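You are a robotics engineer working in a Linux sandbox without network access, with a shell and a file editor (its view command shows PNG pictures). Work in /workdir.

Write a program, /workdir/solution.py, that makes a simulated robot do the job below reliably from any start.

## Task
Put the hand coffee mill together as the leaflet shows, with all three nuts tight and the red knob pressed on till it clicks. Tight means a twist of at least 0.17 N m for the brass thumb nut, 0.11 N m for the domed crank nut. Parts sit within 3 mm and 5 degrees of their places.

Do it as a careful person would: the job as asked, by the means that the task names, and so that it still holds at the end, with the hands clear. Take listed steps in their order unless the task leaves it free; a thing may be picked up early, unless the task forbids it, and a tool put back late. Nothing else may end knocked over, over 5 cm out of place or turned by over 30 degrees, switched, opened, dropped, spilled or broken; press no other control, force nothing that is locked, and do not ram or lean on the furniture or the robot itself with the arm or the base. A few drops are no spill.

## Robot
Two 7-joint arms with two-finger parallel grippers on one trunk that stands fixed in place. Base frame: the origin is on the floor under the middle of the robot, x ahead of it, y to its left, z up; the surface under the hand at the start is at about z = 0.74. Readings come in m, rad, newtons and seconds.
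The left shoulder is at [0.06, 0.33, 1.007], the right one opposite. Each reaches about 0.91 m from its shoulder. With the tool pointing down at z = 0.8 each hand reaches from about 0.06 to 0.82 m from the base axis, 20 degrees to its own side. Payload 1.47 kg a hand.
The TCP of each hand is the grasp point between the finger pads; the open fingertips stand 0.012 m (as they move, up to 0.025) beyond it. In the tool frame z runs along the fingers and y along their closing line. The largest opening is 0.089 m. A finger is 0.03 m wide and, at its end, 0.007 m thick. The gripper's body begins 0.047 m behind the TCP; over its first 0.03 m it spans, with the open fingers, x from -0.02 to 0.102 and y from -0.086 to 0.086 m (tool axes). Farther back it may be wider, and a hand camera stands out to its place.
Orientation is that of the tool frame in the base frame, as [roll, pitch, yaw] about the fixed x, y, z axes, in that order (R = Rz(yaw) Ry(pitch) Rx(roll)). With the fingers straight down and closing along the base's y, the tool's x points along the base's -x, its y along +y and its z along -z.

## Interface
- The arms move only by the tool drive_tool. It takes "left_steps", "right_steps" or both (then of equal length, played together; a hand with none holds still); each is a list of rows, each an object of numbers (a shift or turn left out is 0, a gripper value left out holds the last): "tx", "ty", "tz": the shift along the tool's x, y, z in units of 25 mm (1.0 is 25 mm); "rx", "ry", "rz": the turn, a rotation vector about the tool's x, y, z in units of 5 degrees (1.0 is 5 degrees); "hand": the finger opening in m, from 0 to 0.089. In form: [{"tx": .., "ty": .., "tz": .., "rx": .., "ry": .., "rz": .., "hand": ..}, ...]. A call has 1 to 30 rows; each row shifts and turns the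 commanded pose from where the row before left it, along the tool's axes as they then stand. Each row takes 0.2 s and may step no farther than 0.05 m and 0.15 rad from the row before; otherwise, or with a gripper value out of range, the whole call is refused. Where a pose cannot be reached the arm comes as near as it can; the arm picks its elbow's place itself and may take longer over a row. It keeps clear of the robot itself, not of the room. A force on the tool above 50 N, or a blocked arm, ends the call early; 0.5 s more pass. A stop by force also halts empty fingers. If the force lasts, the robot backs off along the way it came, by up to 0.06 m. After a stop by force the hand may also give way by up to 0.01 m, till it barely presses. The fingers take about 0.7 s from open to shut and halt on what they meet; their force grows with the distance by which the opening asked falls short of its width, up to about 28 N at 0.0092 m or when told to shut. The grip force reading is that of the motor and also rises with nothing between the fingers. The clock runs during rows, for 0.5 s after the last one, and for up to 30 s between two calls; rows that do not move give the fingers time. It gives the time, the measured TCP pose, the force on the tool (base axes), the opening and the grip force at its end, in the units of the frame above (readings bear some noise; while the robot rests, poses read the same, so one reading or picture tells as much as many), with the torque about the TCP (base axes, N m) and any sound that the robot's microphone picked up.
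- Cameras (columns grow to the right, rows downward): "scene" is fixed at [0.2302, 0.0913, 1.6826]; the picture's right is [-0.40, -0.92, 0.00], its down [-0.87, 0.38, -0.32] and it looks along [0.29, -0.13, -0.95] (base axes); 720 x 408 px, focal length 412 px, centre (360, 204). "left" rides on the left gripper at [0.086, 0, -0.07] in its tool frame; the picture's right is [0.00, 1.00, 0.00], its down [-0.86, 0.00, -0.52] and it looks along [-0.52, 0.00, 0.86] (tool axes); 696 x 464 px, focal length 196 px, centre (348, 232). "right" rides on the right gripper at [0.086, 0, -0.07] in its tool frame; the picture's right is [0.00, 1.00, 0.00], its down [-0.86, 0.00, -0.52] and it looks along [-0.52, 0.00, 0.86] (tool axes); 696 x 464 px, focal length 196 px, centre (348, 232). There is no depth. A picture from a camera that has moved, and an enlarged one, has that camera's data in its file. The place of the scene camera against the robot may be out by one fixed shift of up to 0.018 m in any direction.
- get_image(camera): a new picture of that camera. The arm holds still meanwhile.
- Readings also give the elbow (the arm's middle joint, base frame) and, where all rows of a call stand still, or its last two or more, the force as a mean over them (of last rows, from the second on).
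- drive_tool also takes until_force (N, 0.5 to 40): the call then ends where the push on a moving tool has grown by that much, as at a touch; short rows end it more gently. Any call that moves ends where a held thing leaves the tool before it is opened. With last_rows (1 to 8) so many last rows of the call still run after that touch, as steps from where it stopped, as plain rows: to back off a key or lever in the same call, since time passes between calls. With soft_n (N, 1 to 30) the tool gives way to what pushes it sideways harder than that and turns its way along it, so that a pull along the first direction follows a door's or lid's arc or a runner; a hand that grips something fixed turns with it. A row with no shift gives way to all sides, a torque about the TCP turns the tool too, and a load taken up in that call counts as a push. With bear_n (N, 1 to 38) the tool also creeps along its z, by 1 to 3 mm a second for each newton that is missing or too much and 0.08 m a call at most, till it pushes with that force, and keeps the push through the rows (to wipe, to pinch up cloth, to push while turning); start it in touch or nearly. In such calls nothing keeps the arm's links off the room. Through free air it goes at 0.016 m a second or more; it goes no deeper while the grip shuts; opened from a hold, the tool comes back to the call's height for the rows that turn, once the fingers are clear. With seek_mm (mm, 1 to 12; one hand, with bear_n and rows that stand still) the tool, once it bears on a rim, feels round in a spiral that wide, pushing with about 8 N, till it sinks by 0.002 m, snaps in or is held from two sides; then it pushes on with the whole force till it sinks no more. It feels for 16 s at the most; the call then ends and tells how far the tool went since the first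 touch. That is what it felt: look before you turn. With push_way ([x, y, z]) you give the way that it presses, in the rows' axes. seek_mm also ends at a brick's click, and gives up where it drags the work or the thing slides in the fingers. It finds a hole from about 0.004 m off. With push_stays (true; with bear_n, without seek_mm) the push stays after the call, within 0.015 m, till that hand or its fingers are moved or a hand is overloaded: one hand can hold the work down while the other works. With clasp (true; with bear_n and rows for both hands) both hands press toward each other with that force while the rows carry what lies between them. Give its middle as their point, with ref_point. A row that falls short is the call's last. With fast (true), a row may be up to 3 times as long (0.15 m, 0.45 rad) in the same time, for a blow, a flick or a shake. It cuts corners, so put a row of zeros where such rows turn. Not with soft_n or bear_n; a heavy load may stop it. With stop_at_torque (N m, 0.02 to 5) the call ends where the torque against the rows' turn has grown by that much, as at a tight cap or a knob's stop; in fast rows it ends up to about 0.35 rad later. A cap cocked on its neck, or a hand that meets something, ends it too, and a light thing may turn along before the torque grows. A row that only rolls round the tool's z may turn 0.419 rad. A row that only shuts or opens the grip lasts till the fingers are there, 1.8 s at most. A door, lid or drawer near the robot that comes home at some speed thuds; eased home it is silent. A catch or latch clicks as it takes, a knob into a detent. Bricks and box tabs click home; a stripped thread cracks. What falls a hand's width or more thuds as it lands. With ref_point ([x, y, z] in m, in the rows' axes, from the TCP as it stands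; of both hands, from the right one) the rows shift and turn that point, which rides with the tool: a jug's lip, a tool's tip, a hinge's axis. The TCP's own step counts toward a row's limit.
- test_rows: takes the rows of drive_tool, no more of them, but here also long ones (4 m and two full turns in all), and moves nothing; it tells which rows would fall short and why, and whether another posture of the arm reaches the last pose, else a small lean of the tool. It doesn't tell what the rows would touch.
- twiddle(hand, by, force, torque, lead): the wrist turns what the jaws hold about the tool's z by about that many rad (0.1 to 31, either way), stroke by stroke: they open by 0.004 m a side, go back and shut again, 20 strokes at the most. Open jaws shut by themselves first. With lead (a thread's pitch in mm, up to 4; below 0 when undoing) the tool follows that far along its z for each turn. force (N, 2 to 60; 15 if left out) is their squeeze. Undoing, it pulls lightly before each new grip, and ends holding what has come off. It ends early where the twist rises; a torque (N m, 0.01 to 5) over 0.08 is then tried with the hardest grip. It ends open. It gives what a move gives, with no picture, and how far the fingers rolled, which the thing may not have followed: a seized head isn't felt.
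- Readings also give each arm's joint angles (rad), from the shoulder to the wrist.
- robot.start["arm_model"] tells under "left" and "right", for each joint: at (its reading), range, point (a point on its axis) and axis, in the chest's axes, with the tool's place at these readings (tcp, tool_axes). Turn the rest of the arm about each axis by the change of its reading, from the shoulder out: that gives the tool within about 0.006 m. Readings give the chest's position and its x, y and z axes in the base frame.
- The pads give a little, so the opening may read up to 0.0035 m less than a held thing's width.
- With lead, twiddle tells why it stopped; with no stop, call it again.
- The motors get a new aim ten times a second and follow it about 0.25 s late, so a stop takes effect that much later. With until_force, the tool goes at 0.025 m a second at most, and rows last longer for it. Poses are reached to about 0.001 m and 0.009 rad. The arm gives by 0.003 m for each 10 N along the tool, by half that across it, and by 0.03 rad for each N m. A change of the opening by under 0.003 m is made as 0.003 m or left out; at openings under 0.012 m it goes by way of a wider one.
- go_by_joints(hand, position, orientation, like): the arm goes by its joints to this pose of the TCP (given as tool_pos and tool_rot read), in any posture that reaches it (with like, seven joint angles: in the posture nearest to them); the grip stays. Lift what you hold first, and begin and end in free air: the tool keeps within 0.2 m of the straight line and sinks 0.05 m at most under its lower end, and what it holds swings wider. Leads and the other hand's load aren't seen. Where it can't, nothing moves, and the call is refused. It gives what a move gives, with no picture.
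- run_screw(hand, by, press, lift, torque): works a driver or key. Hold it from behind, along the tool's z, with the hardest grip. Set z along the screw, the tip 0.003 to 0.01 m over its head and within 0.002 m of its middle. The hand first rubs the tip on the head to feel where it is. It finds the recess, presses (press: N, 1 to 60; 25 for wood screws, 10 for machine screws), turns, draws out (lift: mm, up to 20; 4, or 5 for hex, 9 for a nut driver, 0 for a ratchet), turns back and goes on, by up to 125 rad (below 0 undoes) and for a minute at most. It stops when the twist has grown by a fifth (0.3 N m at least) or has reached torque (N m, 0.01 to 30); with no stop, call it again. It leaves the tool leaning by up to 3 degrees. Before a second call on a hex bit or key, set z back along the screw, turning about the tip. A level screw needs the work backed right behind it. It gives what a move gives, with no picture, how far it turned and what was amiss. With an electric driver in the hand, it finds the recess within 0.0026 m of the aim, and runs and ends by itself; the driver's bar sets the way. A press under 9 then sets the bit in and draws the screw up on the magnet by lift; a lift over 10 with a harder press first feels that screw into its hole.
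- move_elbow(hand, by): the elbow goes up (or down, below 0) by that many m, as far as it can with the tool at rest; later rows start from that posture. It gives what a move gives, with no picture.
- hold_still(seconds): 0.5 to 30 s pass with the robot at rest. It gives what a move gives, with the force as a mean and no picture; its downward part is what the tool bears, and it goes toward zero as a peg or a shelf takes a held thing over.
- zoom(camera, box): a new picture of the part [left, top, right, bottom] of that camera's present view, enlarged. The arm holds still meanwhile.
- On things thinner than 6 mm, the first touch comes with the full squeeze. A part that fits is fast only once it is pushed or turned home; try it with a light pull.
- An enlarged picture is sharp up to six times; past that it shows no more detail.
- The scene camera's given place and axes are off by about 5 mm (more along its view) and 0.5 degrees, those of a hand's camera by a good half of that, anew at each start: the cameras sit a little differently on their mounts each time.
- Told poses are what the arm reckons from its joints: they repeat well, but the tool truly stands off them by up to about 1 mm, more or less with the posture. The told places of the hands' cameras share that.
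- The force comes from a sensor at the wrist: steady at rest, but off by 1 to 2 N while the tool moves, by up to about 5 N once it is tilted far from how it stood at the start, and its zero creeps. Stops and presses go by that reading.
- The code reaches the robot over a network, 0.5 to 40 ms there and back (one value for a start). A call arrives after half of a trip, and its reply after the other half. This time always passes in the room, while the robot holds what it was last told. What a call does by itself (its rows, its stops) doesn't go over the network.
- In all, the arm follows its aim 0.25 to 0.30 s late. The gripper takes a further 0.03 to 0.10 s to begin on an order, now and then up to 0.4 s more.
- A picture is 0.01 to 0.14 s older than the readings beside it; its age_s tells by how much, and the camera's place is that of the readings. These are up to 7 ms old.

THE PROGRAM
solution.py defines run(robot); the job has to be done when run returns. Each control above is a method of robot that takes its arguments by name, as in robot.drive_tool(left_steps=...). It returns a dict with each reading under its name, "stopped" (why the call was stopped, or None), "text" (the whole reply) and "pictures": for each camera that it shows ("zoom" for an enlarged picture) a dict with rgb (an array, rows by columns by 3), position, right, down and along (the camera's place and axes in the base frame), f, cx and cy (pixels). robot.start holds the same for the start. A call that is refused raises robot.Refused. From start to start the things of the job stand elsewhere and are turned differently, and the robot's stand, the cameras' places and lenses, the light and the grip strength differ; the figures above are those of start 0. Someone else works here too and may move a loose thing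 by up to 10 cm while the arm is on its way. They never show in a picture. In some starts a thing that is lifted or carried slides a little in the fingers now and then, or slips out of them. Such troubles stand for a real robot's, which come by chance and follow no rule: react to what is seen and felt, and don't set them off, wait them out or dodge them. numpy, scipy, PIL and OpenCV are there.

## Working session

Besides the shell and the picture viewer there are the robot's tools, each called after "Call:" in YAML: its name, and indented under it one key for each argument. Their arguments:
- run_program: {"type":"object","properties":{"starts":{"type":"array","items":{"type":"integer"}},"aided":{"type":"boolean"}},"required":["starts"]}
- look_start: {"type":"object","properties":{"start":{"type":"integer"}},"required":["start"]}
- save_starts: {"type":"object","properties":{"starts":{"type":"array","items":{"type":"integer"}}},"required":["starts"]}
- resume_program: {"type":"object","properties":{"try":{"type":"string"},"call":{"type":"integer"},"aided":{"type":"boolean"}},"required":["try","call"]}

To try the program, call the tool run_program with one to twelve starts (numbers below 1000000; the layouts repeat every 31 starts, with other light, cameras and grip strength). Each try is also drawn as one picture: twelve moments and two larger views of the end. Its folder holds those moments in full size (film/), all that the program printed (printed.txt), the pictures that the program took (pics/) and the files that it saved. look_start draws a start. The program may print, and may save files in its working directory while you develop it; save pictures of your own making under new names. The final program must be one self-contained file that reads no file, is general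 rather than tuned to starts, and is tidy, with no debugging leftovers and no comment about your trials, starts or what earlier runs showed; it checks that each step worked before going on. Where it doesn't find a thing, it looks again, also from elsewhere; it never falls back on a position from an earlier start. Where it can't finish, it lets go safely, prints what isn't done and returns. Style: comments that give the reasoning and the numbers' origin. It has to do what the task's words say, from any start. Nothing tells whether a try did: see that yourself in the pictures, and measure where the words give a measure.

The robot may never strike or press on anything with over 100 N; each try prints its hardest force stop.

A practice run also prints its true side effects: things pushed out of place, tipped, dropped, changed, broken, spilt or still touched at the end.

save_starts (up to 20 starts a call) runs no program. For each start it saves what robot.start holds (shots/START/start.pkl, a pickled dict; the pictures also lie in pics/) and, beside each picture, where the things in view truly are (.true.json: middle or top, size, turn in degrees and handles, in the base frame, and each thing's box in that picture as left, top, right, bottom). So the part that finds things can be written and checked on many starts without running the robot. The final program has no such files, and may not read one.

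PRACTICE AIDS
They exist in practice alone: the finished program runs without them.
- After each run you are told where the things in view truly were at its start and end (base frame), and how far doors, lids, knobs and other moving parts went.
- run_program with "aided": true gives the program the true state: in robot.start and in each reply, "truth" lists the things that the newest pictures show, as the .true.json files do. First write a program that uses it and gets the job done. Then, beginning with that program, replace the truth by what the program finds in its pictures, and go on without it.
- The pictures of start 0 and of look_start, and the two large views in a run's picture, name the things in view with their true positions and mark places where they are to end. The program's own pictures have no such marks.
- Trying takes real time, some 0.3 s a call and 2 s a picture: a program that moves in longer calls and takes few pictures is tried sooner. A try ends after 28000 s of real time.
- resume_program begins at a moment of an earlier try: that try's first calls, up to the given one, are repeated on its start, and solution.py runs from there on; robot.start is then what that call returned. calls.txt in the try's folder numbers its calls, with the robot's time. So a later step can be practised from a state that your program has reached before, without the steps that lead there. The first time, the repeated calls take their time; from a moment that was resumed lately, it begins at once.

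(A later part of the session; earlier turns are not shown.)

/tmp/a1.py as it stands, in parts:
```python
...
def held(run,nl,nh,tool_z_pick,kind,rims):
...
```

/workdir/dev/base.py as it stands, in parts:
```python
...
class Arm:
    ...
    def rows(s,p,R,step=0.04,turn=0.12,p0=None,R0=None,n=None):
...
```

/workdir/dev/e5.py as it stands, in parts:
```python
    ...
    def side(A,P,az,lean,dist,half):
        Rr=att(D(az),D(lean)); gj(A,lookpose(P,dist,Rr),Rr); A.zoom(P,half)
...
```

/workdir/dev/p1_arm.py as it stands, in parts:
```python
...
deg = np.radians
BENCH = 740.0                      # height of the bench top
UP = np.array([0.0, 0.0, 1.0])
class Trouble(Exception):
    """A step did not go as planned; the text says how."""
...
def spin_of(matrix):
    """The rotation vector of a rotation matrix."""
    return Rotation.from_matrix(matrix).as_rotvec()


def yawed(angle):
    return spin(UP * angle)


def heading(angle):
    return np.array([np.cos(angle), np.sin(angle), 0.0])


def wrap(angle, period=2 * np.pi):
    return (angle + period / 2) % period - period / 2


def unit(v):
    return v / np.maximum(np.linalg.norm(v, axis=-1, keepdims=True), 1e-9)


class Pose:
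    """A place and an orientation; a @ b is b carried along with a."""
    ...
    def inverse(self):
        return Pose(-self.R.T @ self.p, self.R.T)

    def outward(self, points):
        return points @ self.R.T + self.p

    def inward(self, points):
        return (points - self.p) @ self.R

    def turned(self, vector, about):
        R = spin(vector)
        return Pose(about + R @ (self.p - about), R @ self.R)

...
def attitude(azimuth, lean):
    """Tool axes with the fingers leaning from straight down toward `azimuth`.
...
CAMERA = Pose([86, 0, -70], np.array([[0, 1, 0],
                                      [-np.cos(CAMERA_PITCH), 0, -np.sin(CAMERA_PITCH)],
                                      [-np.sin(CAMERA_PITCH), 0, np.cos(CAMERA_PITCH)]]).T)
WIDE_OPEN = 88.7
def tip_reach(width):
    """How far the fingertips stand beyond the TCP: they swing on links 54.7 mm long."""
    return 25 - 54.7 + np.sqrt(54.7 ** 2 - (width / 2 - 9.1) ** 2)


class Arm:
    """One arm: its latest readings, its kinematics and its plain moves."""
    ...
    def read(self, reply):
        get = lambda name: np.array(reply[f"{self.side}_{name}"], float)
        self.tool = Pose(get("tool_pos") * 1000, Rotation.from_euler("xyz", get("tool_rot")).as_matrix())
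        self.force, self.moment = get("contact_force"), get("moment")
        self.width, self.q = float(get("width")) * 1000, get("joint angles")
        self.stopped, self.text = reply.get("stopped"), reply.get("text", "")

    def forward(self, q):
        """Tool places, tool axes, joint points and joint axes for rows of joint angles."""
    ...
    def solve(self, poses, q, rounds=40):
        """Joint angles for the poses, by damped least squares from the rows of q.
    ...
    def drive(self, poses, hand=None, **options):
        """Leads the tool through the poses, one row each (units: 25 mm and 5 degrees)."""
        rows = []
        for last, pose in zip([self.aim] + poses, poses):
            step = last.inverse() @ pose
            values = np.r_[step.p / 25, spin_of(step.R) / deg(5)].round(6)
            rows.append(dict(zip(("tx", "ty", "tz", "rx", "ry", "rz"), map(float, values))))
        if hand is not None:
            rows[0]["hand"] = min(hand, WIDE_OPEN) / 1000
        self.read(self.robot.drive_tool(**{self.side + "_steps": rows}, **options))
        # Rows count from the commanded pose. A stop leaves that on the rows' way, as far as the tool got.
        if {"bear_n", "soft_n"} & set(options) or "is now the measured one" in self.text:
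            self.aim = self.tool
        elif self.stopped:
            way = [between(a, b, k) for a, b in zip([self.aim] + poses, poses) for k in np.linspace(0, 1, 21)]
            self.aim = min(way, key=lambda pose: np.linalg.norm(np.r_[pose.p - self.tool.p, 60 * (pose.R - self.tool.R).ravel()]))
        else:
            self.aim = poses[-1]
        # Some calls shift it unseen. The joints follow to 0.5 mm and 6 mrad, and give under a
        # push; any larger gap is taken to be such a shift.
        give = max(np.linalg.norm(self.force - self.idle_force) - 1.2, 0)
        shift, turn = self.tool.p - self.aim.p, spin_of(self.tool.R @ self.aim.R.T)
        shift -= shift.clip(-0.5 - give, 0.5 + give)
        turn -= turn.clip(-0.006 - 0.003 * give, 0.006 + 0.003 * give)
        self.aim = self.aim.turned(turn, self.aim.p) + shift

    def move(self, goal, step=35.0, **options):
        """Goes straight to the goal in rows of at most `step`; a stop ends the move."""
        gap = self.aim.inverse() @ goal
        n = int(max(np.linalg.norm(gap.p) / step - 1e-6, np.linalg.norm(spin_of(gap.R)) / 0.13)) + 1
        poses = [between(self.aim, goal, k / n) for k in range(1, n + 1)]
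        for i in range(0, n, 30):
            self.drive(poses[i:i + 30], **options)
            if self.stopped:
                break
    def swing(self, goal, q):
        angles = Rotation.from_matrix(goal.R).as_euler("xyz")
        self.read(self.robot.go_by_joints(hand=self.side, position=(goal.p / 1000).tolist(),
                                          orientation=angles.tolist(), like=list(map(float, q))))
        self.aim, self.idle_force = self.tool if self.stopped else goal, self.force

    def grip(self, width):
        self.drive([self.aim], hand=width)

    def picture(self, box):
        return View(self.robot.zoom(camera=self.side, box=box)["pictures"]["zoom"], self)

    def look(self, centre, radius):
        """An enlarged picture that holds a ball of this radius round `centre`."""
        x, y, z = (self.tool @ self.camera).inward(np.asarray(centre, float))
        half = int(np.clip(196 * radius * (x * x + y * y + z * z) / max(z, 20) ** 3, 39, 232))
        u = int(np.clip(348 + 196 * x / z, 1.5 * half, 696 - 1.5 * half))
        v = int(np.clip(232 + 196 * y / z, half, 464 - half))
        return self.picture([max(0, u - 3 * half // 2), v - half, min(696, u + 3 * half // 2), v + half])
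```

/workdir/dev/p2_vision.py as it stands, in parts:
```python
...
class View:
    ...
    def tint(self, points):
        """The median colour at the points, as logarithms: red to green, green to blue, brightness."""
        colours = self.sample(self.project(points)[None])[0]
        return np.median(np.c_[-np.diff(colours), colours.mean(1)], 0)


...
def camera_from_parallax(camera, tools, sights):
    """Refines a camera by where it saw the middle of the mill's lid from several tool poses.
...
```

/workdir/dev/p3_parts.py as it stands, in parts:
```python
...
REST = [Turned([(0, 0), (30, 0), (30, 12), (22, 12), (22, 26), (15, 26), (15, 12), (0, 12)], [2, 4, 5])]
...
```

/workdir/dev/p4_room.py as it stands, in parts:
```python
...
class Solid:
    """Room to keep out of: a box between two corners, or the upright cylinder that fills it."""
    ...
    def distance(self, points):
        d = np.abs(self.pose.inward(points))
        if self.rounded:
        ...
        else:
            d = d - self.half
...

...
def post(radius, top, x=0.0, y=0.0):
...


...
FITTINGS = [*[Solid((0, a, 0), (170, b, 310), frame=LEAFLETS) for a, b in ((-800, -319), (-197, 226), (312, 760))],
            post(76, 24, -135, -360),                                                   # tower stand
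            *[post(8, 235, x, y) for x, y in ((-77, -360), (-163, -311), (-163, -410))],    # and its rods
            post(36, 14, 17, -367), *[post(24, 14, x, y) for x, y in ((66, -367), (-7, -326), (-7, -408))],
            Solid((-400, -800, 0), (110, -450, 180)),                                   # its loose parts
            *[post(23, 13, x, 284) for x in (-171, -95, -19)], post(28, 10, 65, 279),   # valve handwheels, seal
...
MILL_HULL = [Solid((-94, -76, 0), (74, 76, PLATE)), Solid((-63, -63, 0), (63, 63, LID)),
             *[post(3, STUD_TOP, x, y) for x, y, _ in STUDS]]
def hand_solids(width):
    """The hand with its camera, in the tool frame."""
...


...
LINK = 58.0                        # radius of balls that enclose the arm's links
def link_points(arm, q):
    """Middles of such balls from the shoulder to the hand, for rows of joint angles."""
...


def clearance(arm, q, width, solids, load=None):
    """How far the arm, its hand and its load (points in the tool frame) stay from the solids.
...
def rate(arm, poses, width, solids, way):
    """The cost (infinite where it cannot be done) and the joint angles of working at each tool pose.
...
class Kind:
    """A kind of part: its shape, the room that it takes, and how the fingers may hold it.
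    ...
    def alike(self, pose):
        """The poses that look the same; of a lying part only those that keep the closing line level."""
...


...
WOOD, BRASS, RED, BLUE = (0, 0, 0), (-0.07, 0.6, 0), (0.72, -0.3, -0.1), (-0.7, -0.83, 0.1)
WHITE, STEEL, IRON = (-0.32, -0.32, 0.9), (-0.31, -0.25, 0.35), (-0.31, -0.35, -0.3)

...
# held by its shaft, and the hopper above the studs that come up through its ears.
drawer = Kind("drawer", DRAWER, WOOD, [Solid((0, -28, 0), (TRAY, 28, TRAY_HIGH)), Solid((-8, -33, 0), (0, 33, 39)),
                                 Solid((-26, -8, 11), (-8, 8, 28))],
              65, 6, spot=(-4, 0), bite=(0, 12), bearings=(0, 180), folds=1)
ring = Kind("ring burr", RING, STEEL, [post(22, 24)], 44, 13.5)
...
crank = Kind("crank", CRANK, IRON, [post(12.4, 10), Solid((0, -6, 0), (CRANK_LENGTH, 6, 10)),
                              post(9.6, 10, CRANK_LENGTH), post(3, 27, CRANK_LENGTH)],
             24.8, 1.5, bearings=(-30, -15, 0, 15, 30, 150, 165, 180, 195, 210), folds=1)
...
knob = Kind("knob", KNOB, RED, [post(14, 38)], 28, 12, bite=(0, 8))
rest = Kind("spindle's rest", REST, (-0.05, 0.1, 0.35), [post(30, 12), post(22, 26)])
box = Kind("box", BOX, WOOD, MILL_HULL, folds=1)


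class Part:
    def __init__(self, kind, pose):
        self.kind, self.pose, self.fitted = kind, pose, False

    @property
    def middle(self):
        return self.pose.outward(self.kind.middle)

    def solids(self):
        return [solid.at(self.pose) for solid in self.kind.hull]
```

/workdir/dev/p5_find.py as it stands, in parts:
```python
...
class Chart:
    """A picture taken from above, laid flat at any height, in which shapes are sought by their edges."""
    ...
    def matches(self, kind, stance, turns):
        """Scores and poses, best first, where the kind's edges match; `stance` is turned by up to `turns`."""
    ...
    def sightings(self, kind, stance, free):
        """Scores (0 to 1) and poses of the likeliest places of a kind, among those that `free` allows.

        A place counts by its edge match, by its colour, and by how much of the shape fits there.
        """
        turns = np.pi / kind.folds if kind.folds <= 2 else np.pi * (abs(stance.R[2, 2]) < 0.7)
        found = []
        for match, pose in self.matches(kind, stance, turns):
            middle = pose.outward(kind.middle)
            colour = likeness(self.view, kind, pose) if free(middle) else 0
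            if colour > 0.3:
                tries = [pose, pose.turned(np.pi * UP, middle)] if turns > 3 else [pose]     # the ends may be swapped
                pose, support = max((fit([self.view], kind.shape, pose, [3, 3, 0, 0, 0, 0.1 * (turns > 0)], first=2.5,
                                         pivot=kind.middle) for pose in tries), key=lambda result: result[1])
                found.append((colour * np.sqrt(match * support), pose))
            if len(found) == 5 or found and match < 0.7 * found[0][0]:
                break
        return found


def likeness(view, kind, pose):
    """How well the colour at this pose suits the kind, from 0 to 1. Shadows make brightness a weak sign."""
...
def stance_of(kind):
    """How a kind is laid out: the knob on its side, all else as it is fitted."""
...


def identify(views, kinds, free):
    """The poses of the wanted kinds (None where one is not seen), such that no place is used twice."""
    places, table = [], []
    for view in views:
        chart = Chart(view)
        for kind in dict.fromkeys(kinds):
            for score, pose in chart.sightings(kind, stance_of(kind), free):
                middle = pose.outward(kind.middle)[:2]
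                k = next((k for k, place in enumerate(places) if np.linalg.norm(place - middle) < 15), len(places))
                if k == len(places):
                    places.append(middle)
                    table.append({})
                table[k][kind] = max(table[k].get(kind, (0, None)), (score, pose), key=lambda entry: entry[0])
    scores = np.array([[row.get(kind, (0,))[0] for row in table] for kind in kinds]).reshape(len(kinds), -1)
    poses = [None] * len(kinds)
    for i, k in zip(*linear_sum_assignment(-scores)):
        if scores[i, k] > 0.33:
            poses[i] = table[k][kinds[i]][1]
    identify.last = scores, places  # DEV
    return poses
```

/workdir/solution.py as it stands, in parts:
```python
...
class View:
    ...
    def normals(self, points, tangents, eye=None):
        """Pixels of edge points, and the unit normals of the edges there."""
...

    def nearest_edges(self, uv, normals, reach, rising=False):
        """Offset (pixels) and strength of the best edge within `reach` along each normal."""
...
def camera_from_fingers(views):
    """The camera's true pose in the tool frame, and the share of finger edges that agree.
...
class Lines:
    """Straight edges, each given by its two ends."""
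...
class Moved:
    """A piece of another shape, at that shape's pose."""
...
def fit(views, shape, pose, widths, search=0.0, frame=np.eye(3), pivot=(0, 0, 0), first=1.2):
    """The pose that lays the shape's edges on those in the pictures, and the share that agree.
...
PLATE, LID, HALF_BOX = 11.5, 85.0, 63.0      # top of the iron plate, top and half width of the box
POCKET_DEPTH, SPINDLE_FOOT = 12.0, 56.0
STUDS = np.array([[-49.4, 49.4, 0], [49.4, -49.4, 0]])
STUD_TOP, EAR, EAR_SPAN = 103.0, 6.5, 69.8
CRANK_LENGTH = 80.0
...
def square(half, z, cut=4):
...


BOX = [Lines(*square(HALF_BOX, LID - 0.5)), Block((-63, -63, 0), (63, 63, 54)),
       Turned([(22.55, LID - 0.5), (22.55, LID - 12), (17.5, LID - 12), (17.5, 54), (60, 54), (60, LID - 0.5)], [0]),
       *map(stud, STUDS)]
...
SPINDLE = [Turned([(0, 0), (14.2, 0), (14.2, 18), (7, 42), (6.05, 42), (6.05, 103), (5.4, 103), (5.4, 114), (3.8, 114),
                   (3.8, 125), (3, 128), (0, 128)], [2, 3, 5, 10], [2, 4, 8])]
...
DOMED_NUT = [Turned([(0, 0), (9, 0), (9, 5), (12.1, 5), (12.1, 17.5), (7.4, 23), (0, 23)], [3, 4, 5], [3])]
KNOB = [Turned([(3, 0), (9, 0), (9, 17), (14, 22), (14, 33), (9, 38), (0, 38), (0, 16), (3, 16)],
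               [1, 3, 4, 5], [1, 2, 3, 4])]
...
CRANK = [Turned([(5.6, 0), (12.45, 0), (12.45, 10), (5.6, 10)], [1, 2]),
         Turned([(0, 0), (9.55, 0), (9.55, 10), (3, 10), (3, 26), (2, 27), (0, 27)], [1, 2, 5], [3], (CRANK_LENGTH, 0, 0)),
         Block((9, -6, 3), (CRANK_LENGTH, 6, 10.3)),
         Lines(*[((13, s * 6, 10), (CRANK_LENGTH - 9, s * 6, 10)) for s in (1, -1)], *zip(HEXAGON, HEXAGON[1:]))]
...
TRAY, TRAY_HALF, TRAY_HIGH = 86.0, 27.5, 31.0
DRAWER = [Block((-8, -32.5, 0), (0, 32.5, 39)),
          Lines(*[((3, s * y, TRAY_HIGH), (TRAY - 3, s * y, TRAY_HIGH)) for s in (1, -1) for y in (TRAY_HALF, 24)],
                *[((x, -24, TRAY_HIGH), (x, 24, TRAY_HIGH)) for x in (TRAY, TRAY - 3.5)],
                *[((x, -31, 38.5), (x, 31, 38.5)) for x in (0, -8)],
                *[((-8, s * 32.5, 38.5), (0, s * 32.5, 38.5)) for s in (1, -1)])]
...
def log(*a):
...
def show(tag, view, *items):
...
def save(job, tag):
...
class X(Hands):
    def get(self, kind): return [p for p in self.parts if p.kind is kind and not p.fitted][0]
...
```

```bash
cd /workdir/dev; mkdir -p old; cp p*_*.py old/; python3 - <<'E'
import re
# ---- p1: loss of the load is noticed after every move
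s=open('p1_arm.py').read()
s=s.replace('''        self.aim = self.aim.turned(turn, self.aim.p) + shift

''','''        self.aim = self.aim.turned(turn, self.aim.p) + shift
        self.check_load()

    def check_load(self):
        if self.load and self.width < 4:
            part, self.load = self.load, None
            part.pose, part.lost = self.tool @ self.held, True
            raise Trouble(f"the {part.kind.name} slipped out of the fingers")

''')
s=s.replace('''        self.aim, self.idle_force = self.tool if self.stopped else goal, self.force
''','''        self.aim, self.idle_force = self.tool if self.stopped else goal, self.force
        self.check_load()
''')
open('p1_arm.py','w').write(s)
s=open('p4_room.py').read()
s=s.replace('''drawer = Kind("drawer", DRAWER, WOOD, [Solid((0, -28, 0), (TRAY, 28, TRAY_HIGH)), Solid((-8, -33, 0), (0, 33, 39)),
                                 Solid((-26, -8, 11), (-8, 8, 28))],
''','''drawer = Kind("drawer", DRAWER, WOOD, [Solid((0, -28, 0), (TRAY, 28, TRAY_HIGH)), Solid((-8, -33, 0), (0, 33, 39)),
                                       Solid((-26, -8, 11), (-8, 8, 28))],
''')
s=s.replace('''                              post(9.6, 10, CRANK_LENGTH), post''','''                                    post(9.6, 10, CRANK_LENGTH), post''')
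s=s.replace('''rest = Kind("spindle's rest", REST, (-0.05, 0.1, 0.35), [post(30, 12), post(22, 26)])
box = Kind("box", BOX, WOOD, MILL_HULL, folds=1)
''','''rest = Kind("spindle's rest", REST, PALE_WOOD, [post(30, 12), post(22, 26)])
''')
s=s.replace('''WHITE, STEEL, IRON = (-0.32, -0.32, 0.9), (-0.31, -0.25, 0.35), (-0.31, -0.35, -0.3)''','''WHITE, STEEL, IRON, PALE_WOOD = (-0.32, -0.32, 0.9), (-0.31, -0.25, 0.35), (-0.31, -0.35, -0.3), (-0.12, -0.05, 0.5)''')
s=s.replace('''class Part:
    def __init__(self, kind, pose):
        self.kind, self.pose, self.fitted = kind, pose, False
''','''class Part:
    """A thing on the bench. If it is `lost`, its pose only tells where to begin looking for it."""

    def __init__(self, kind, pose, lost=False):
        self.kind, self.pose, self.lost, self.fitted = kind, pose, lost, False
''')
s=s.replace('''        return [solid.at(self.pose) for solid in self.kind.hull]''','''        return [] if self.lost else [solid.at(self.pose) for solid in self.kind.hull]''')
open('p4_room.py','w').write(s)
s=open('p5_find.py').read()
i=s.index('def identify')
s=s[:i]+'''def assign(sightings, kinds):
    """The poses of the wanted kinds (None where one is not seen), such that no place is used twice."""
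    places, table = [], []
    for score, kind, pose in sightings:
        middle = pose.outward(kind.middle)[:2]
        k = next((k for k, place in enumerate(places) if np.linalg.norm(place - middle) < 15), len(places))
        if k == len(places):
            places.append(middle)
            table.append({})
        table[k][kind] = max(table[k].get(kind, (0, None)), (score, pose), key=lambda entry: entry[0])
    scores = np.array([[row.get(kind, (0,))[0] for row in table] for kind in kinds]).reshape(len(kinds), -1)
    poses = [None] * len(kinds)
    for i, k in zip(*linear_sum_assignment(-scores)):
        if scores[i, k] > 0.33:
            poses[i] = table[k][kinds[i]][1]
        log("found", kinds[i].name, table[k].get(kinds[i], (0, Pose([0, 0, 0])))[1].p, np.sort(scores[i])[::-1][:3], scores[i, k])  # DEV
    return poses
'''
s=s.replace('''                found.append((colour * np.sqrt(match * support), pose))''','''                found.append((colour * np.sqrt(match * support), kind, pose))''')
s=s.replace('''"""Scores (0 to 1) and poses of the likeliest places of a kind, among those that `free` allows.''','''"""Score (0 to 1), kind and pose for the likeliest places of a kind, among those that `free` allows.''')
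open('p5_find.py','w').write(s)
E
cat > p6_hands.py <<'E'


# ---------------------------------------------------------------- moving about and handling parts

HOVER = 60.0                       # the hand looks at a part from this far above its grip
LEANS = deg([30, 42, 18, 54, 6, 66])       # at 30 degrees the camera looks straight down
LEANS_LYING = deg([80, 70, 90, 60])        # a part on its side is taken from above and stood up
SURE = 0.3                         # share of a shape's edges that must show; bare bench gives half of that


def level_frame(tool):
    """Axes along the fingers' bearing, along their closing line, and up."""
    across = unit(tool.R[:, 1] * [1, 1, 0])
    return np.array([np.cross(across, UP), across, UP]).T


class Hands:
    """Both arms and what is known of the bench. One arm works while the other is parked or helps."""

    def __init__(self, robot):
        self.robot = robot
        self.arms = [Arm(robot, side, robot.start) for side in ("left", "right")]
        self.mill = self.room = None       # the mill's frame now, and as it was first seen
        self.parts, self.busy, self.helper = [], None, None

    def other(self, arm):
        return self.arms[arm is self.arms[0]]

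    def solids(self, arm, *but):
        """All that is in this arm's way, the other arm included."""
        other = self.other(arm)
        if other is self.helper:
            solids = [solid.at(other.tool) for solid in hand_solids(other.width)]
            solids += [Solid(p - LINK, p + LINK, rounded=True) for p in link_points(other, other.q[None])[0, 13::3]]
        else:
            solids = [Solid((-100, -150, 980), (440, 150, 1680), frame=Pose([0, 410 * other.sign, 0]))]
        return solids + self.things(*but)

    def things(self, *but):
        """All that stands on the bench."""
        if self.mill is None:
            return []
        solids = [solid.at(self.room) for solid in FITTINGS] + [solid.at(self.mill) for solid in MILL_HULL]
        return solids + [solid for part in self.parts if part not in but for solid in part.solids()]

    def park(self, arm):
        self.busy = arm
        self.travel(arm, Pose([310, 400 * arm.sign, 1070], attitude(0, deg(15))))
        self.busy = None

    def travel(self, arm, goal, near=None):
        """Swings the arm to the goal, by way of higher poses where the direct way is not free."""
        if self.busy not in (None, arm):
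            self.park(self.busy)
        self.busy = arm
        q, merit = arm.solve([goal], [near]) if near is not None else (None, [0])
        if merit[0] == 0:
            q, merit = arm.postures([goal])
        if merit[0] == 0:
            raise Trouble(f"the {arm.side} arm cannot reach {goal.p.round()}")
        solids = self.solids(arm, arm.load) + [Solid((0, -900, 0), (1200, 900, BENCH))]
        load = arm.held.outward(arm.load.kind.skin) if arm.load else None

        def retreats(pose, q):
            back = UP + 0.3 * unit((arm.points[0] - pose.p) * [1, 1, 0])
            poses = [pose + rise * back for rise in (50, 110, 180, 260)]
            angles, merits = arm.solve(poses, [q] * len(poses))
            return [(pose, q)] + [(a, b) for a, b, merit in zip(poses, angles, merits) if merit > 0]

        def free(a, b):
            path = np.linspace(a, b, int(np.abs(a - b).max() / 0.04) + 2)
            p = arm.forward(path)[0]
            # go_by_joints refuses ways that bulge by 200 mm or sag by 50.
            if np.linalg.norm(p - np.linspace(p[0], p[-1], len(p)), axis=1).max() > 190:
                return False
            room = clearance(arm, path, arm.width, solids, load)
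            return p[:, 2].min() > p[[0, -1], 2].min() - 45 and room.min() > min(15, room[0] - 1, room[-1] - 1)

        out, home = retreats(arm.tool, arm.q), retreats(goal, q[0])
        middle = Pose([450, 150 * arm.sign, 1060], attitude(0, deg(30)))
        pairs = sorted(np.ndindex(len(out), len(home)), key=sum)
        for detour in ([], [(middle, arm.postures([middle])[0][0])]):
            for i, j in pairs:
                way = [out[i]] * (i > 0) + detour + [home[j]] * (j > 0) + [home[0]]
                postures = [arm.q] + [angles for _, angles in way]
                if all(map(free, postures, postures[1:])):
                    try:
                        for pose, angles in way:
                            arm.swing(pose, angles)
                            if arm.stopped:
                                raise Trouble(f"the {arm.side} arm was stopped on its way: {arm.stopped}")
                        return
                    except self.robot.Refused as refusal:  # DEV
                        log("REFUSED", refusal)  # DEV
                    except self.robot.Refused:
                        continue
        raise Trouble(f"the {arm.side} arm has no free way to {goal.p.round()}")

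    def plan(self, part, goals, way):
        """The best way to take the part to one of the goals: arm, hold, the part's pose, joint angles.

        None if no hold serves both for picking it up and for putting it there.
        """
        kind, starts, best, least = part.kind, part.kind.alike(part.pose), None, np.inf
        for rank, lean in enumerate(LEANS if part.pose.tilt < 0.8 else LEANS_LYING):
            holds = [kind.hold(bearing, lean) for bearing in kind.bearings]
            for arm in self.arms:
                solids = self.solids(arm, part)
                up, q = rate(arm, [pose @ hold for hold in holds for pose in starts], kind.opening, solids, HOVER * UP)
                up, q = up.reshape(len(holds), -1), q.reshape(len(holds), -1, 7)
                for i in np.flatnonzero(np.isfinite(up).any(1)):
                    down = rate(arm, [goal @ holds[i] for goal in goals], kind.opening, solids, way)[0]
                    cost = up[i].min() + down.min() + 0.7 * rank
                    if cost < least:
                        best, least = (arm, holds[i], starts[up[i].argmin()], q[i, up[i].argmin()]), cost
            if least < 7 + rank:
                break
        log("plan", kind.name, round(least, 1), best and (best[0].side, round(np.degrees(np.arccos(-best[1].R[2, 2]))), round(np.degrees((best[2] @ best[1]).yaw))))  # DEV
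        return best

    def examine(self, arm, part, pose):
        """The part's pose by a close look round `pose`. It counts as lost if it is not there."""
        kind = part.kind
        view = arm.look(pose.outward(kind.middle), kind.radius + 15)
        widths = [9, 9, 0, 0, 0, 0.2 * (kind.folds <= 2 or pose.tilt > 1)]
        found, support = fit([view], kind.shape, pose, widths, search=10, pivot=kind.middle)
        log("look", kind.name, found.p, found.p - pose.p, round(np.degrees(wrap(found.yaw - pose.yaw)), 1), "sup %.2f colour %.2f" % (support, likeness(view, kind, found))); show("look", view, (kind.shape, found))  # DEV
        if support < SURE or likeness(view, kind, found) < 0.15:
            part.lost = True
            raise Trouble(f"the {kind.name} is not where it was")
        twin = next((other for other in self.parts if other.kind is domed_nut), None)
        if kind is thumb_nut: log("as domed", fit([view], DOMED_NUT, found, widths, search=2)[1])  # DEV
        if kind is thumb_nut and fit([view], DOMED_NUT, found, widths, search=2)[1] > support + 0.05:
            part.pose, twin.pose = twin.pose, found       # from afar the two look alike
            raise Trouble("this is the domed nut, not a thumb nut")
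        part.pose = found
        return found

    def pick(self, part, arm, hold, pose, q):
        """Looks at the part from close by, takes it and lifts it."""
        kind = part.kind
        self.travel(arm, pose @ hold + HOVER * UP, q)
        arm.grip(kind.opening)
        pose = self.examine(arm, part, pose)
        arm.move(pose @ hold + (HOVER - 10) * UP)
        arm.move(pose @ hold, step=5, until_force=6)
        part.lost = True                   # until the fingers have it
        if arm.stopped:
            raise Trouble(f"the fingers met something above the {kind.name}")
        if np.linalg.norm(self.examine(arm, part, pose).p - pose.p) > 4:
            raise Trouble(f"the {kind.name} has moved")
        arm.grip(0)
        if not -4.5 < arm.width - kind.width < 2:
            arm.grip(kind.opening)
            raise Trouble(f"the fingers did not close on the {kind.name}")
        part.lost, arm.load, arm.held = False, part, arm.tool.inverse() @ pose
        arm.held.p[1] -= arm.held.outward(np.array([*kind.spot, kind.floor + 6]))[1]      # the fingers centre it
        arm.move(arm.aim + HOVER * UP, step=12)
        self.gauge(arm, arm.look((arm.tool @ arm.held).outward(kind.middle), kind.radius + 12))
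        return arm

    def gauge(self, arm, view):
        """Measures how the load sits in the fingers; they leave it free to slide and to pivot."""
        kind, guess, frame = arm.load.kind, arm.tool @ arm.held, level_frame(arm.tool)
        pivot = (*kind.spot, kind.floor + 6)
        pose, support = fit([view], kind.shape, guess, [2, 0.4, 1, 0.005, 0.03, 0.04 * (kind.folds <= 2)], frame=frame, pivot=pivot)
        log("gauge", kind.name, (pose.p - guess.p) @ frame, spin_of(pose.R @ guess.R.T) @ frame * 1000, "sup %.2f" % support); show("held", view, (kind.shape, pose))  # DEV
        if support < SURE:
            raise Trouble(f"the {kind.name} sits badly in the fingers")
        arm.held = arm.tool.inverse() @ pose

    def choose(self, arm, goals, way):
        """The goal that suits best for the load as it is held, and the joint angles before it."""
        cost, q = rate(arm, [goal @ arm.held.inverse() for goal in goals], arm.load.kind.opening, self.solids(arm, arm.load), way)
        if np.isinf(cost.min()):
            raise Trouble(f"the {arm.load.kind.name} cannot be put in place as it is held")
        return goals[cost.argmin()], q[cost.argmin()]

    def insert(self, arm, goal, out, slack=2.0):
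        """Feels the load into the goal, against the direction `out`, till it is within `slack` of it.

        Where it catches on a rim, it is lifted off and tried a little to each side. Pushes stay
        light, since the mill slides on the bench at about 5 N.
        """
        tool, across = goal @ arm.held.inverse(), np.linalg.svd(out[None])[2][1:]
        sides = [r * heading(a)[:2] @ across for r, n in ((0, 2), (0.8, 6), (1.7, 8)) for a in np.arange(n) * 2 * np.pi / n]
        least, k = np.inf, 0
        while k < len(sides):
            beside = tool + sides[k]
            if k:
                arm.move(beside + ((arm.aim.p - tool.p) @ out + 1.5) * out)
            arm.move(beside - 4 * out, step=2, until_force=5 if k else 3)
            short = (arm.tool.p - tool.p) @ out
            log("insert", arm.load.kind.name, k, sides[k], "short %.1f" % short, arm.force - arm.idle_force)  # DEV
            if short < slack:
                return
            if short < least - 3:          # it has got further: feel on round this place
                tool, least, k = beside, short, 0
            k += 1
        raise Trouble(f"the {arm.load.kind.name} does not go in")

    def release(self, arm, away):
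        part, arm.load = arm.load, None
        part.pose = arm.tool @ arm.held
        arm.grip(part.kind.opening)
        arm.move(arm.aim + away, step=15)

    def stroke(self, part, seat):
        """The arm, hold, tool bearings (in turning order) and first joint angles for turning a nut."""
        kind, bearings, best, most = part.kind, deg(np.arange(160, -161, -8)), None, -np.inf
        for arm in [self.other(self.helper)] if self.helper else self.arms:
            for lean in deg([30, 20, 40, 50, 60]):
                hold = kind.hold(0, lean)
                cost, q = rate(arm, [Pose(seat, yawed(b)) @ hold for b in bearings], kind.opening,
                               self.solids(arm, part), 25 * UP)
                for first in range(len(bearings) - 3):
                    last = first
                    # A stroke ends where the posture would jump, and at 15 rows.
                    while last + 1 < len(bearings) and last < first + 15 and np.abs(q[last + 1] - q[last]).max() < 0.4:
                        last += 1
                        worst = cost[first:last + 1].max()
                        worth = np.sqrt(last - first) * 3 - worst + (arm is self.busy) - abs(lean - deg(30)) * 3
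                        if last - first >= 3 and worth > most:
                            best, most = (arm, hold, bearings[first:last + 1], q[first]), worth
        if best is None:
            raise Trouble(f"no arm has room to turn the {kind.name}")
        log("stroke", best[0].side, np.degrees(np.arccos(-best[1].R[2, 2])).round(), np.degrees(best[2][[0, -1]]), round(most, 1))  # DEV
        return best
E
cat > p7_bench.py <<'E'


# ---------------------------------------------------------------- keeping track of the bench

SMALL_PARTS = [drawer, ring, hopper, thumb_nut, thumb_nut, bush, cover, collar, crank, domed_nut, knob]
WIDE = [174, 40, 522, 302]         # the part of a hand's picture that looks down and is not hidden by the hand
DRAWER_WAY = Solid((-195, -58, 10), (-HALF_BOX, 58, 60))      # room for drawer and fingers before the slot


class Bench(Hands):
    """Finds the mill and the parts, and fetches parts from among the others."""

    def vantage(self, arm, eye):
        """Brings the arm's camera to `eye`, looking straight down."""
        bearings = deg([0, -15, 15, -30, 30, -50, 50])
        poses = [Pose(eye - R @ arm.camera.p, R) for R in (attitude(b, deg(30)) for b in bearings)]
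        cost, q = rate(arm, poses, WIDE_OPEN, self.solids(arm, arm.load), 0 * UP)
        k = (cost + np.abs(bearings)).argmin()
        if np.isfinite(cost[k]):
            self.travel(arm, poses[k], q[k])
        return np.isfinite(cost[k])

    def calibrate(self, arm):
        """Finds how the arm's camera sits, first by its own fingers and then by parallax on the mill."""
        best = 0
        for x, y in ((430, 60), (400, -20), (460, 140)):      # other places give other backgrounds
            self.travel(arm, Pose([x, y * arm.sign, 1000], attitude(0, deg(35))))
            views = []
            for width in (16, WIDE_OPEN):
                arm.grip(width)
                views.append(arm.picture([203, 230, 493, 423]))
            camera, support = camera_from_fingers(views)
            log("camera", arm.side, camera.p, spin_of(CAMERA.R.T @ camera.R) * 1000, "sup %.2f" % support)  # DEV
            if support > best:
                arm.camera, best = camera, support
            if best > 0.55:
                break
        if self.mill is None:
            self.find_mill(arm)
        lid = np.mgrid[-55:56:6, -55:56:6, LID:LID + 1].reshape(3, -1).T
        tools, sights, tints = [], [], []
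        for x, y, z in ((-90, -70, 300), (-50, 40, 165), (0, -40, 165), (0, 70, 300)):
            if self.vantage(arm, self.mill.outward(np.array([x, y * arm.sign, LID + z]))):
                view = arm.look(self.mill.outward(LID * UP), 70)
                pose, support = fit([view], BOX, self.mill, [5, 5, 5, 0, 0, 0.03], search=9, pivot=LID * UP, first=2.5)
                log("parallax", pose.p, "sup %.2f" % support); show("par", view, (BOX, pose))  # DEV
                if support > SURE:
                    tools.append(view.tool)
                    sights.append(view.eye.inward(pose.outward(LID * UP)))
                    tints.append(view.tint(pose.outward(lid[np.hypot(lid[:, 0], lid[:, 1]) > 28])))
        if len(sights) < 3:
            self.mill = None
            raise Trouble("the mill was not seen well enough")
        arm.camera, error = camera_from_parallax(arm.camera, tools, sights)
        arm.wood = tints[0]
        log("camera", arm.camera.p, spin_of(CAMERA.R.T @ arm.camera.R) * 1000, "error %.2f" % error)  # DEV
        place = np.mean([(tool @ arm.camera).outward(sight) for tool, sight in zip(tools, sights)], 0)
        self.mill = Pose([*place[:2], BENCH], self.mill.R)

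    def stack(self):
        """The shape of the mill as far as it is put together, without what is hidden or free to turn."""
        fitted = [part for part in self.parts if part.fitted]
        left_out = (ring, crank, knob) if any(part.kind is hopper for part in fitted) else ()
        return BOX + [Moved(piece, self.mill.inverse() @ part.pose)
                      for part in fitted if part.kind not in left_out for piece in part.kind.shape]

    def move_mill(self, pose):
        for part in self.parts:
            if part.fitted:
                part.pose = pose @ self.mill.inverse() @ part.pose
        self.mill = pose

    def find_mill(self, arm):
        """Looks for the mill from high above, across the bench."""
        kind = Kind("mill", self.stack(), WOOD, MILL_HULL)
        for x, y in ((560, -35), (560, -200), (560, 130), (400, -35), (680, -35)):
            if self.vantage(arm, np.array([x, y, 1150.0])):
                view = arm.picture(WIDE)
                show("wide", view)  # DEV
                # The drawer's slot faces the robot, and the box looks alike from all four sides.
                for _, (match, pose) in zip(range(3), Chart(view).matches(kind, Pose([0, 0, BENCH]), deg(35))):
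                    close = arm.look(pose.outward(LID * UP), 80)
                    pose, support = fit([close], kind.shape, pose, [5, 5, 0, 0, 0, 0.05], search=6, first=2.5)
                    log("mill?", pose.p, round(np.degrees(pose.yaw), 1), "match %.2f sup %.2f" % (match, support)); show("mill", close, (kind.shape, pose))  # DEV
                    if support > SURE + 0.05:
                        self.room = self.room or pose
                        return self.move_mill(pose)
        raise Trouble("the mill is not to be seen")

    def locate(self, view):
        """Measures the mill anew, as it slides a little whenever it is worked on."""
        pose, support = fit([view], self.stack(), self.mill, [3, 3, 0, 0, 0, 0.02], search=6)
        log("mill", pose.p, pose.p - self.mill.p, round(np.degrees(pose.yaw), 1), "sup %.2f" % support); show("mill", view, (self.stack(), pose))  # DEV
        if support < SURE:
            raise Trouble("the mill is not where it was")
        self.move_mill(pose)

    def open_bench(self, *but):
        """A test of whether a place is on this job's part of the bench and is not taken by a known thing."""
        solids = self.things(*but)

        def free(point):
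            x, y, _ = self.room.inward(point)
            foot = np.array([*point[:2], BENCH + 5])
            return -480 < x < 260 and abs(y) < 440 and min(solid.distance(foot) for solid in solids) > 6
        return free

    def survey(self):
        """Calibrates each arm and lets it look over its side of the bench."""
        self.busy, self.parts, sightings = self.busy or self.arms[0], [], []
        kinds = SMALL_PARTS + [rest]
        for arm in self.arms[::-1]:
            self.calibrate(arm)
            for x, y in ((-30, 220), (-290, 130)):
                if self.vantage(arm, self.mill.outward(np.array([x, y * arm.sign, 340.0]))):
                    chart = Chart(arm.picture(WIDE))
                    show("survey", chart.view)  # DEV
                    for kind in dict.fromkeys(kinds):
                        sightings += chart.sightings(kind, stance_of(kind), self.open_bench())
        self.parts = [Part(kind, pose or self.mill, lost=not pose) for kind, pose in zip(kinds, assign(sightings, kinds))]
        # The spindle shows little from above; it stands in its rest, whose base is 12 mm thick.
        stand = self.parts[-1]
        self.parts.append(Part(spindle, stand.pose + 12 * UP, stand.lost))
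        for part in self.parts:
            if part.lost and part.kind is not rest:
                self.search(part)

    def search(self, part):
        """Looks for a lost part, first where it was last and then all over the bench."""
        kind = part.kind
        stand = next(other for other in self.parts if other.kind is rest)
        places = [self.room.outward(np.array([x, y, 0.0])) for x in (-300, -130, 40) for y in (-230, 0, 230)]
        places.sort(key=lambda place: np.linalg.norm(place - part.middle))
        for place in [part.middle] + places:
            arms = sorted(self.arms, key=lambda arm: arm is not self.busy)
            arm = next((arm for arm in arms if self.vantage(arm, np.array([min(place[0], self.room.p[0] + 40), place[1], BENCH + 330]))), None)
            if arm is None:
                continue
            arm.grip(WIDE_OPEN)
            chart, free = Chart(arm.picture(WIDE)), self.open_bench(*[stand] * (kind is spindle))
            show("search", chart.view)  # DEV
            sightings = chart.sightings(kind, stance_of(kind), free)
            if kind is spindle:
                sightings += [(score, rest, pose + 12 * UP) for score, _, pose in chart.sightings(rest, stance_of(rest), free)]
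            for score, seen, pose in sorted(sightings, key=lambda sighting: -sighting[0])[:4]:
                view = arm.look(pose.outward(kind.middle), kind.radius + 15)
                pose, support = fit([view], kind.shape, pose, [4, 4, 0, 0, 0, 0.1 * (kind.folds <= 2 or pose.tilt > 1)],
                                    search=4, pivot=kind.middle)
                log("search", kind.name, pose.p, "score %.2f sup %.2f colour %.2f" % (score, support, likeness(view, kind, pose))); show("cand", view, (kind.shape, pose))  # DEV
                if support > SURE + 0.1 and likeness(view, kind, pose) > 0.3:
                    part.pose, part.lost = pose, False
                    if seen is rest:
                        stand.pose, stand.lost = pose - 12 * UP, False
                    return
        raise Trouble(f"the {kind.name} is not to be seen")

    def spots(self, part, yaws):
        """Poses on clear places of the bench, with the part standing at one of these yaws."""
        grid = self.room.outward(np.mgrid[-380:-119:15, -240:241:15, 12:13].reshape(3, -1).T.astype(float))
        room = np.min([solid.distance(grid) for solid in self.things(part) + [DRAWER_WAY.at(self.mill)]], 0)
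        room -= np.linalg.norm((part.kind.skin - part.kind.middle)[:, :2], axis=1).max()
        worth, poses = np.minimum(room, 55) - 0.03 * np.linalg.norm(grid - [450, 0, BENCH], axis=1), []
        for _ in range(3):
            k = worth.argmax()
            if room[k] > 12:
                poses += [Pose([*grid[k, :2], BENCH], yawed(yaw)) @ Pose(-part.kind.middle * [1, 1, 0]) for yaw in yaws]
            worth[np.linalg.norm(grid - grid[k], axis=1) < 80] = -np.inf
        return poses

    def set_down(self, arm, goals):
        goal, q = self.choose(arm, goals, HOVER * UP)
        tool = goal @ arm.held.inverse()
        self.travel(arm, tool + HOVER * UP, q)
        arm.move(tool + 10 * UP, step=5, until_force=5)
        if not arm.stopped:
            arm.move(tool - 15 * UP, step=2, until_force=3)
        part = arm.load
        self.release(arm, HOVER * UP)
        part.pose = goal

    def set_aside(self, part, yaws=ALL_ROUND):
        """Moves the part to a clear place, if the fingers can get at it."""
        goals = self.spots(part, yaws)
        plan = goals and self.plan(part, goals, HOVER * UP)
        if plan:
            self.set_down(self.pick(part, *plan), goals)
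        return bool(plan)

    def loose(self):
        return [part for part in self.parts if part.kind is not rest and not part.fitted and not part.lost]

    def fetch(self, part, goals, way):
        """Picks the part up so that it can go to one of the goals, and gives the arm that has it.

        If no hold serves, the part is first moved and turned; if it is hemmed in, a neighbour is moved.
        """
        for _ in range(4):
            if part.lost:
                self.search(part)
            plan = self.plan(part, goals, way)
            if plan:
                return self.pick(part, *plan)
            if self.set_aside(part, ALL_ROUND if part.kind.folds > 2 else goals[0].yaw + deg([0, -45, 45])):
                continue
            near = sorted((other for other in self.loose() if other is not part and other.kind is not spindle),
                          key=lambda other: np.linalg.norm(other.middle - part.middle))
            if not any(map(self.set_aside, near[:3])):
                break
        raise Trouble(f"the fingers cannot get at the {part.kind.name}")
E
sed -i 's|^DRAWER_WAY = |ALL_ROUND = deg(np.arange(0, 360, 45))\nDRAWER_WAY = |' p7_bench.py
cat > p8_job.py <<'E'


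# ---------------------------------------------------------------- the job

CRANK_YAW = deg(-90)               # the leaflet shows the crank toward the right
SPINDLE_TIP, HEXAGON_TOP, CRANK_SEAT = 184.0, 170.0, 159.5


class Job(Bench):
    """The steps of the leaflet. Each may be called again after a trouble, and then goes on where it was."""

    def part(self, kind, number=0):
        return [part for part in self.parts if part.kind is kind][number]

    def fit_drawer(self):
        """Leads the drawer into its slot by its front, lets go, and pushes it home."""
        part, out = self.part(drawer), -self.mill.R[:, 0]
        if not part.fitted:
            for other in self.loose():
                if other is not part and DRAWER_WAY.at(self.mill).distance(other.pose.outward(other.kind.skin)).min() < 0:
                    self.set_aside(other)
            # The fingers stay 24 mm clear of the box; 72 mm further out the tray's end is clear of it too.
            seat = Pose([-HALF_BOX - 24, 0, PLATE + 1.5])
            arm = self.fetch(part, [self.mill @ seat], 72 * out + 5 * UP)
            self.travel(arm, self.mill @ seat @ arm.held.inverse() + 72 * out + 60 * UP)
            view = arm.look(self.mill.outward(np.array([-70, 0, 70.0])), 100)
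            self.gauge(arm, view)
            self.locate(view)
            before = self.mill @ seat @ arm.held.inverse() + 72 * out
            arm.move(before + 50 * UP)
            arm.move(before + 8 * UP, step=5, until_force=4)
            arm.move(before - 12 * UP, step=1.5, until_force=2)       # the plate tells the height
            rise = arm.tool.p[2] - before.p[2] + 1.2
            log("plate", rise)  # DEV
            if not arm.stopped or abs(rise) > 8:
                raise Trouble("the drawer did not come down on the plate")
            arm.move(before + rise * UP)
            self.insert(arm, self.mill @ seat + rise * UP, out, slack=20)
            arm.move(arm.aim - 4 * UP, step=1, until_force=2)
            self.release(arm, 45 * out)
            part.fitted = True
            self.pusher = arm, arm.aim.R
        arm, R = self.pusher
        # The fingers straddle its knob and push the front, 8 mm thick, with their upper corners.
        home = Pose(self.mill.outward(np.array([-HALF_BOX - 8, 0, PLATE + 22])) - R @ [15.5, 0, tip_reach(34) + 1], R)
        start = home + (12 - HALF_BOX - self.mill.inward(part.pose.p)[0]) * out
        if np.linalg.norm(arm.aim.p - start.p) > 60:
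            self.travel(arm, start + HOVER * UP)
        arm.grip(34)
        arm.move(start, step=5, until_force=4)
        arm.move(home - 6 * out, step=2, until_force=2.5)
        arm.move(arm.aim + 20 * out)
        arm.move(arm.aim + HOVER * UP)
        view = arm.look(self.mill.outward(np.array([-45, 0, 50.0])), 80)
        part.pose = self.mill @ Pose([-HALF_BOX, 0, PLATE])
        self.locate(view)
        view.screens = [MILL_HULL[1].at(self.mill)]
        pose, support = fit([view], DRAWER[:1] + [DRAWER_FRONT], part.pose, [3, 1, 0, 0, 0, 0], search=0, frame=self.mill.R, first=2.5)
        log("drawer", self.mill.inward(pose.p), "sup %.2f" % support); show("drawer", view, (DRAWER, pose))  # DEV
        if support < SURE or abs(self.mill.inward(pose.p)[0] + HALF_BOX) > 2:
            part.pose = part.pose + 25 * out
            raise Trouble("the drawer is not home")

    def put(self, part, seat, depth):
        """Lowers a part onto its seat (in the mill's frame); it meets the mill `depth` above that."""
        if part.fitted:
            return
        kind, rise = part.kind, depth + 9
        arm = self.fetch(part, kind.alike(self.mill @ seat), rise * UP)
        goal, q = self.choose(arm, kind.alike(self.mill @ seat), rise * UP)
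        seat, tool = self.mill.inverse() @ goal, goal @ arm.held.inverse()
        # From a little way back, one picture shows both part and seat, so the camera's errors cancel.
        back = unit(tool.R[:, 0] * [1, 1, 0]) * (kind.width / 2 + 25)
        self.travel(arm, tool + (rise + 8) * UP - back, q)
        view = arm.look((arm.tool @ arm.held).p + back / 2, 55)
        self.gauge(arm, view)
        view.screens = [solid.at(arm.tool @ arm.held) for solid in kind.hull]
        self.locate(view)
        goal = self.mill @ seat
        arm.move(goal @ arm.held.inverse() + rise * UP)
        arm.move(goal @ arm.held.inverse() + (depth + 3) * UP, step=4, until_force=5)
        self.insert(arm, goal, UP)
        self.release(arm, (rise + 10) * UP)
        part.pose = goal
        view = arm.look(part.middle, kind.radius + 20)
        pose, support = fit([view], kind.shape, goal, [2, 2, 2, 0, 0, 0.02])
        log("after", kind.name, pose.p - goal.p, "sup %.2f" % support); show("after", view, (kind.shape, pose))  # DEV
        part.fitted = True

    def screw(self, part, low, torque, rub):
        """Turns a nut down until its underside is at `low` (mill's frame) and it bears the torque.

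        Beside the hopper the wrist can turn only part of a circle. So between gripped strokes, which
        feel for the torque, the open fingers spin the nut: each in turn rubs along its side,
        with the hand shifted by `rub`.
        """
        kind, seat = part.kind, self.mill.outward(low) + 2 * UP
        arm, hold, bearings, q = self.stroke(part, seat)
        at = lambda bearing: Pose(seat, yawed(bearing)) @ hold

        def centre(search):
            view = arm.look(part.middle, 25)
            pose, support = fit([view], kind.shape, part.pose, [2, 2, 2, 0, 0, 0], search=search)
            log("nut", self.mill.inward(pose.p), "sup %.2f" % support); show("nut", view, (kind.shape, pose))  # DEV
            if support > SURE:
                part.pose, seat[:2] = pose, pose.p[:2]

        self.travel(arm, at(bearings[0]) + 25 * UP, q)
        arm.grip(kind.opening)
        centre(4)
        arm.move(at(bearings[0]), step=4, until_force=5)
        ahead, aside = heading(bearings[0]), heading(bearings[0] + np.pi / 2)
        cycle = [(3, 1), (-5, 1), (-13, 1), (-13, 0), (-13, -1), (-5, -1), (3, -1), (11, -1), (11, 0), (11, 1)]
        stops = 0
        for _ in range(30):
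            arm.drive([at(bearing) for bearing in bearings], hand=0, stop_at_torque=torque)
            stops = stops + 1 if arm.stopped else 0
            reached = np.argmin([np.linalg.norm(at(bearing).R - arm.aim.R) for bearing in bearings])
            arm.grip(30)
            arm.drive([at(bearing) for bearing in bearings[reached::-1]])
            if stops == 3:                 # the first stop may come from a knock
                break
            centre(0)
            if not stops:
                arm.drive([at(bearings[0]) + 11 * ahead + rub * k * aside for k in (0, 1)])
                arm.drive([at(bearings[0]) + a * ahead + rub * k * aside for a, k in cycle * 3])
                arm.drive([at(bearings[0]) + a * ahead for a in (11, 0)])
        arm.grip(kind.opening)
        arm.move(arm.aim + 40 * UP, step=10)
        centre(0)
        if stops < 3:
            raise Trouble(f"the {kind.name} does not get tight")

    def fit_thumb_nut(self, number):
        # The nut rests on the stud's thread 6 mm above the hopper's ear.
        part, low = self.part(thumb_nut, number), STUDS[number] + (LID + EAR - 1) * UP
        self.put(part, Pose(low + 6 * UP), 7)
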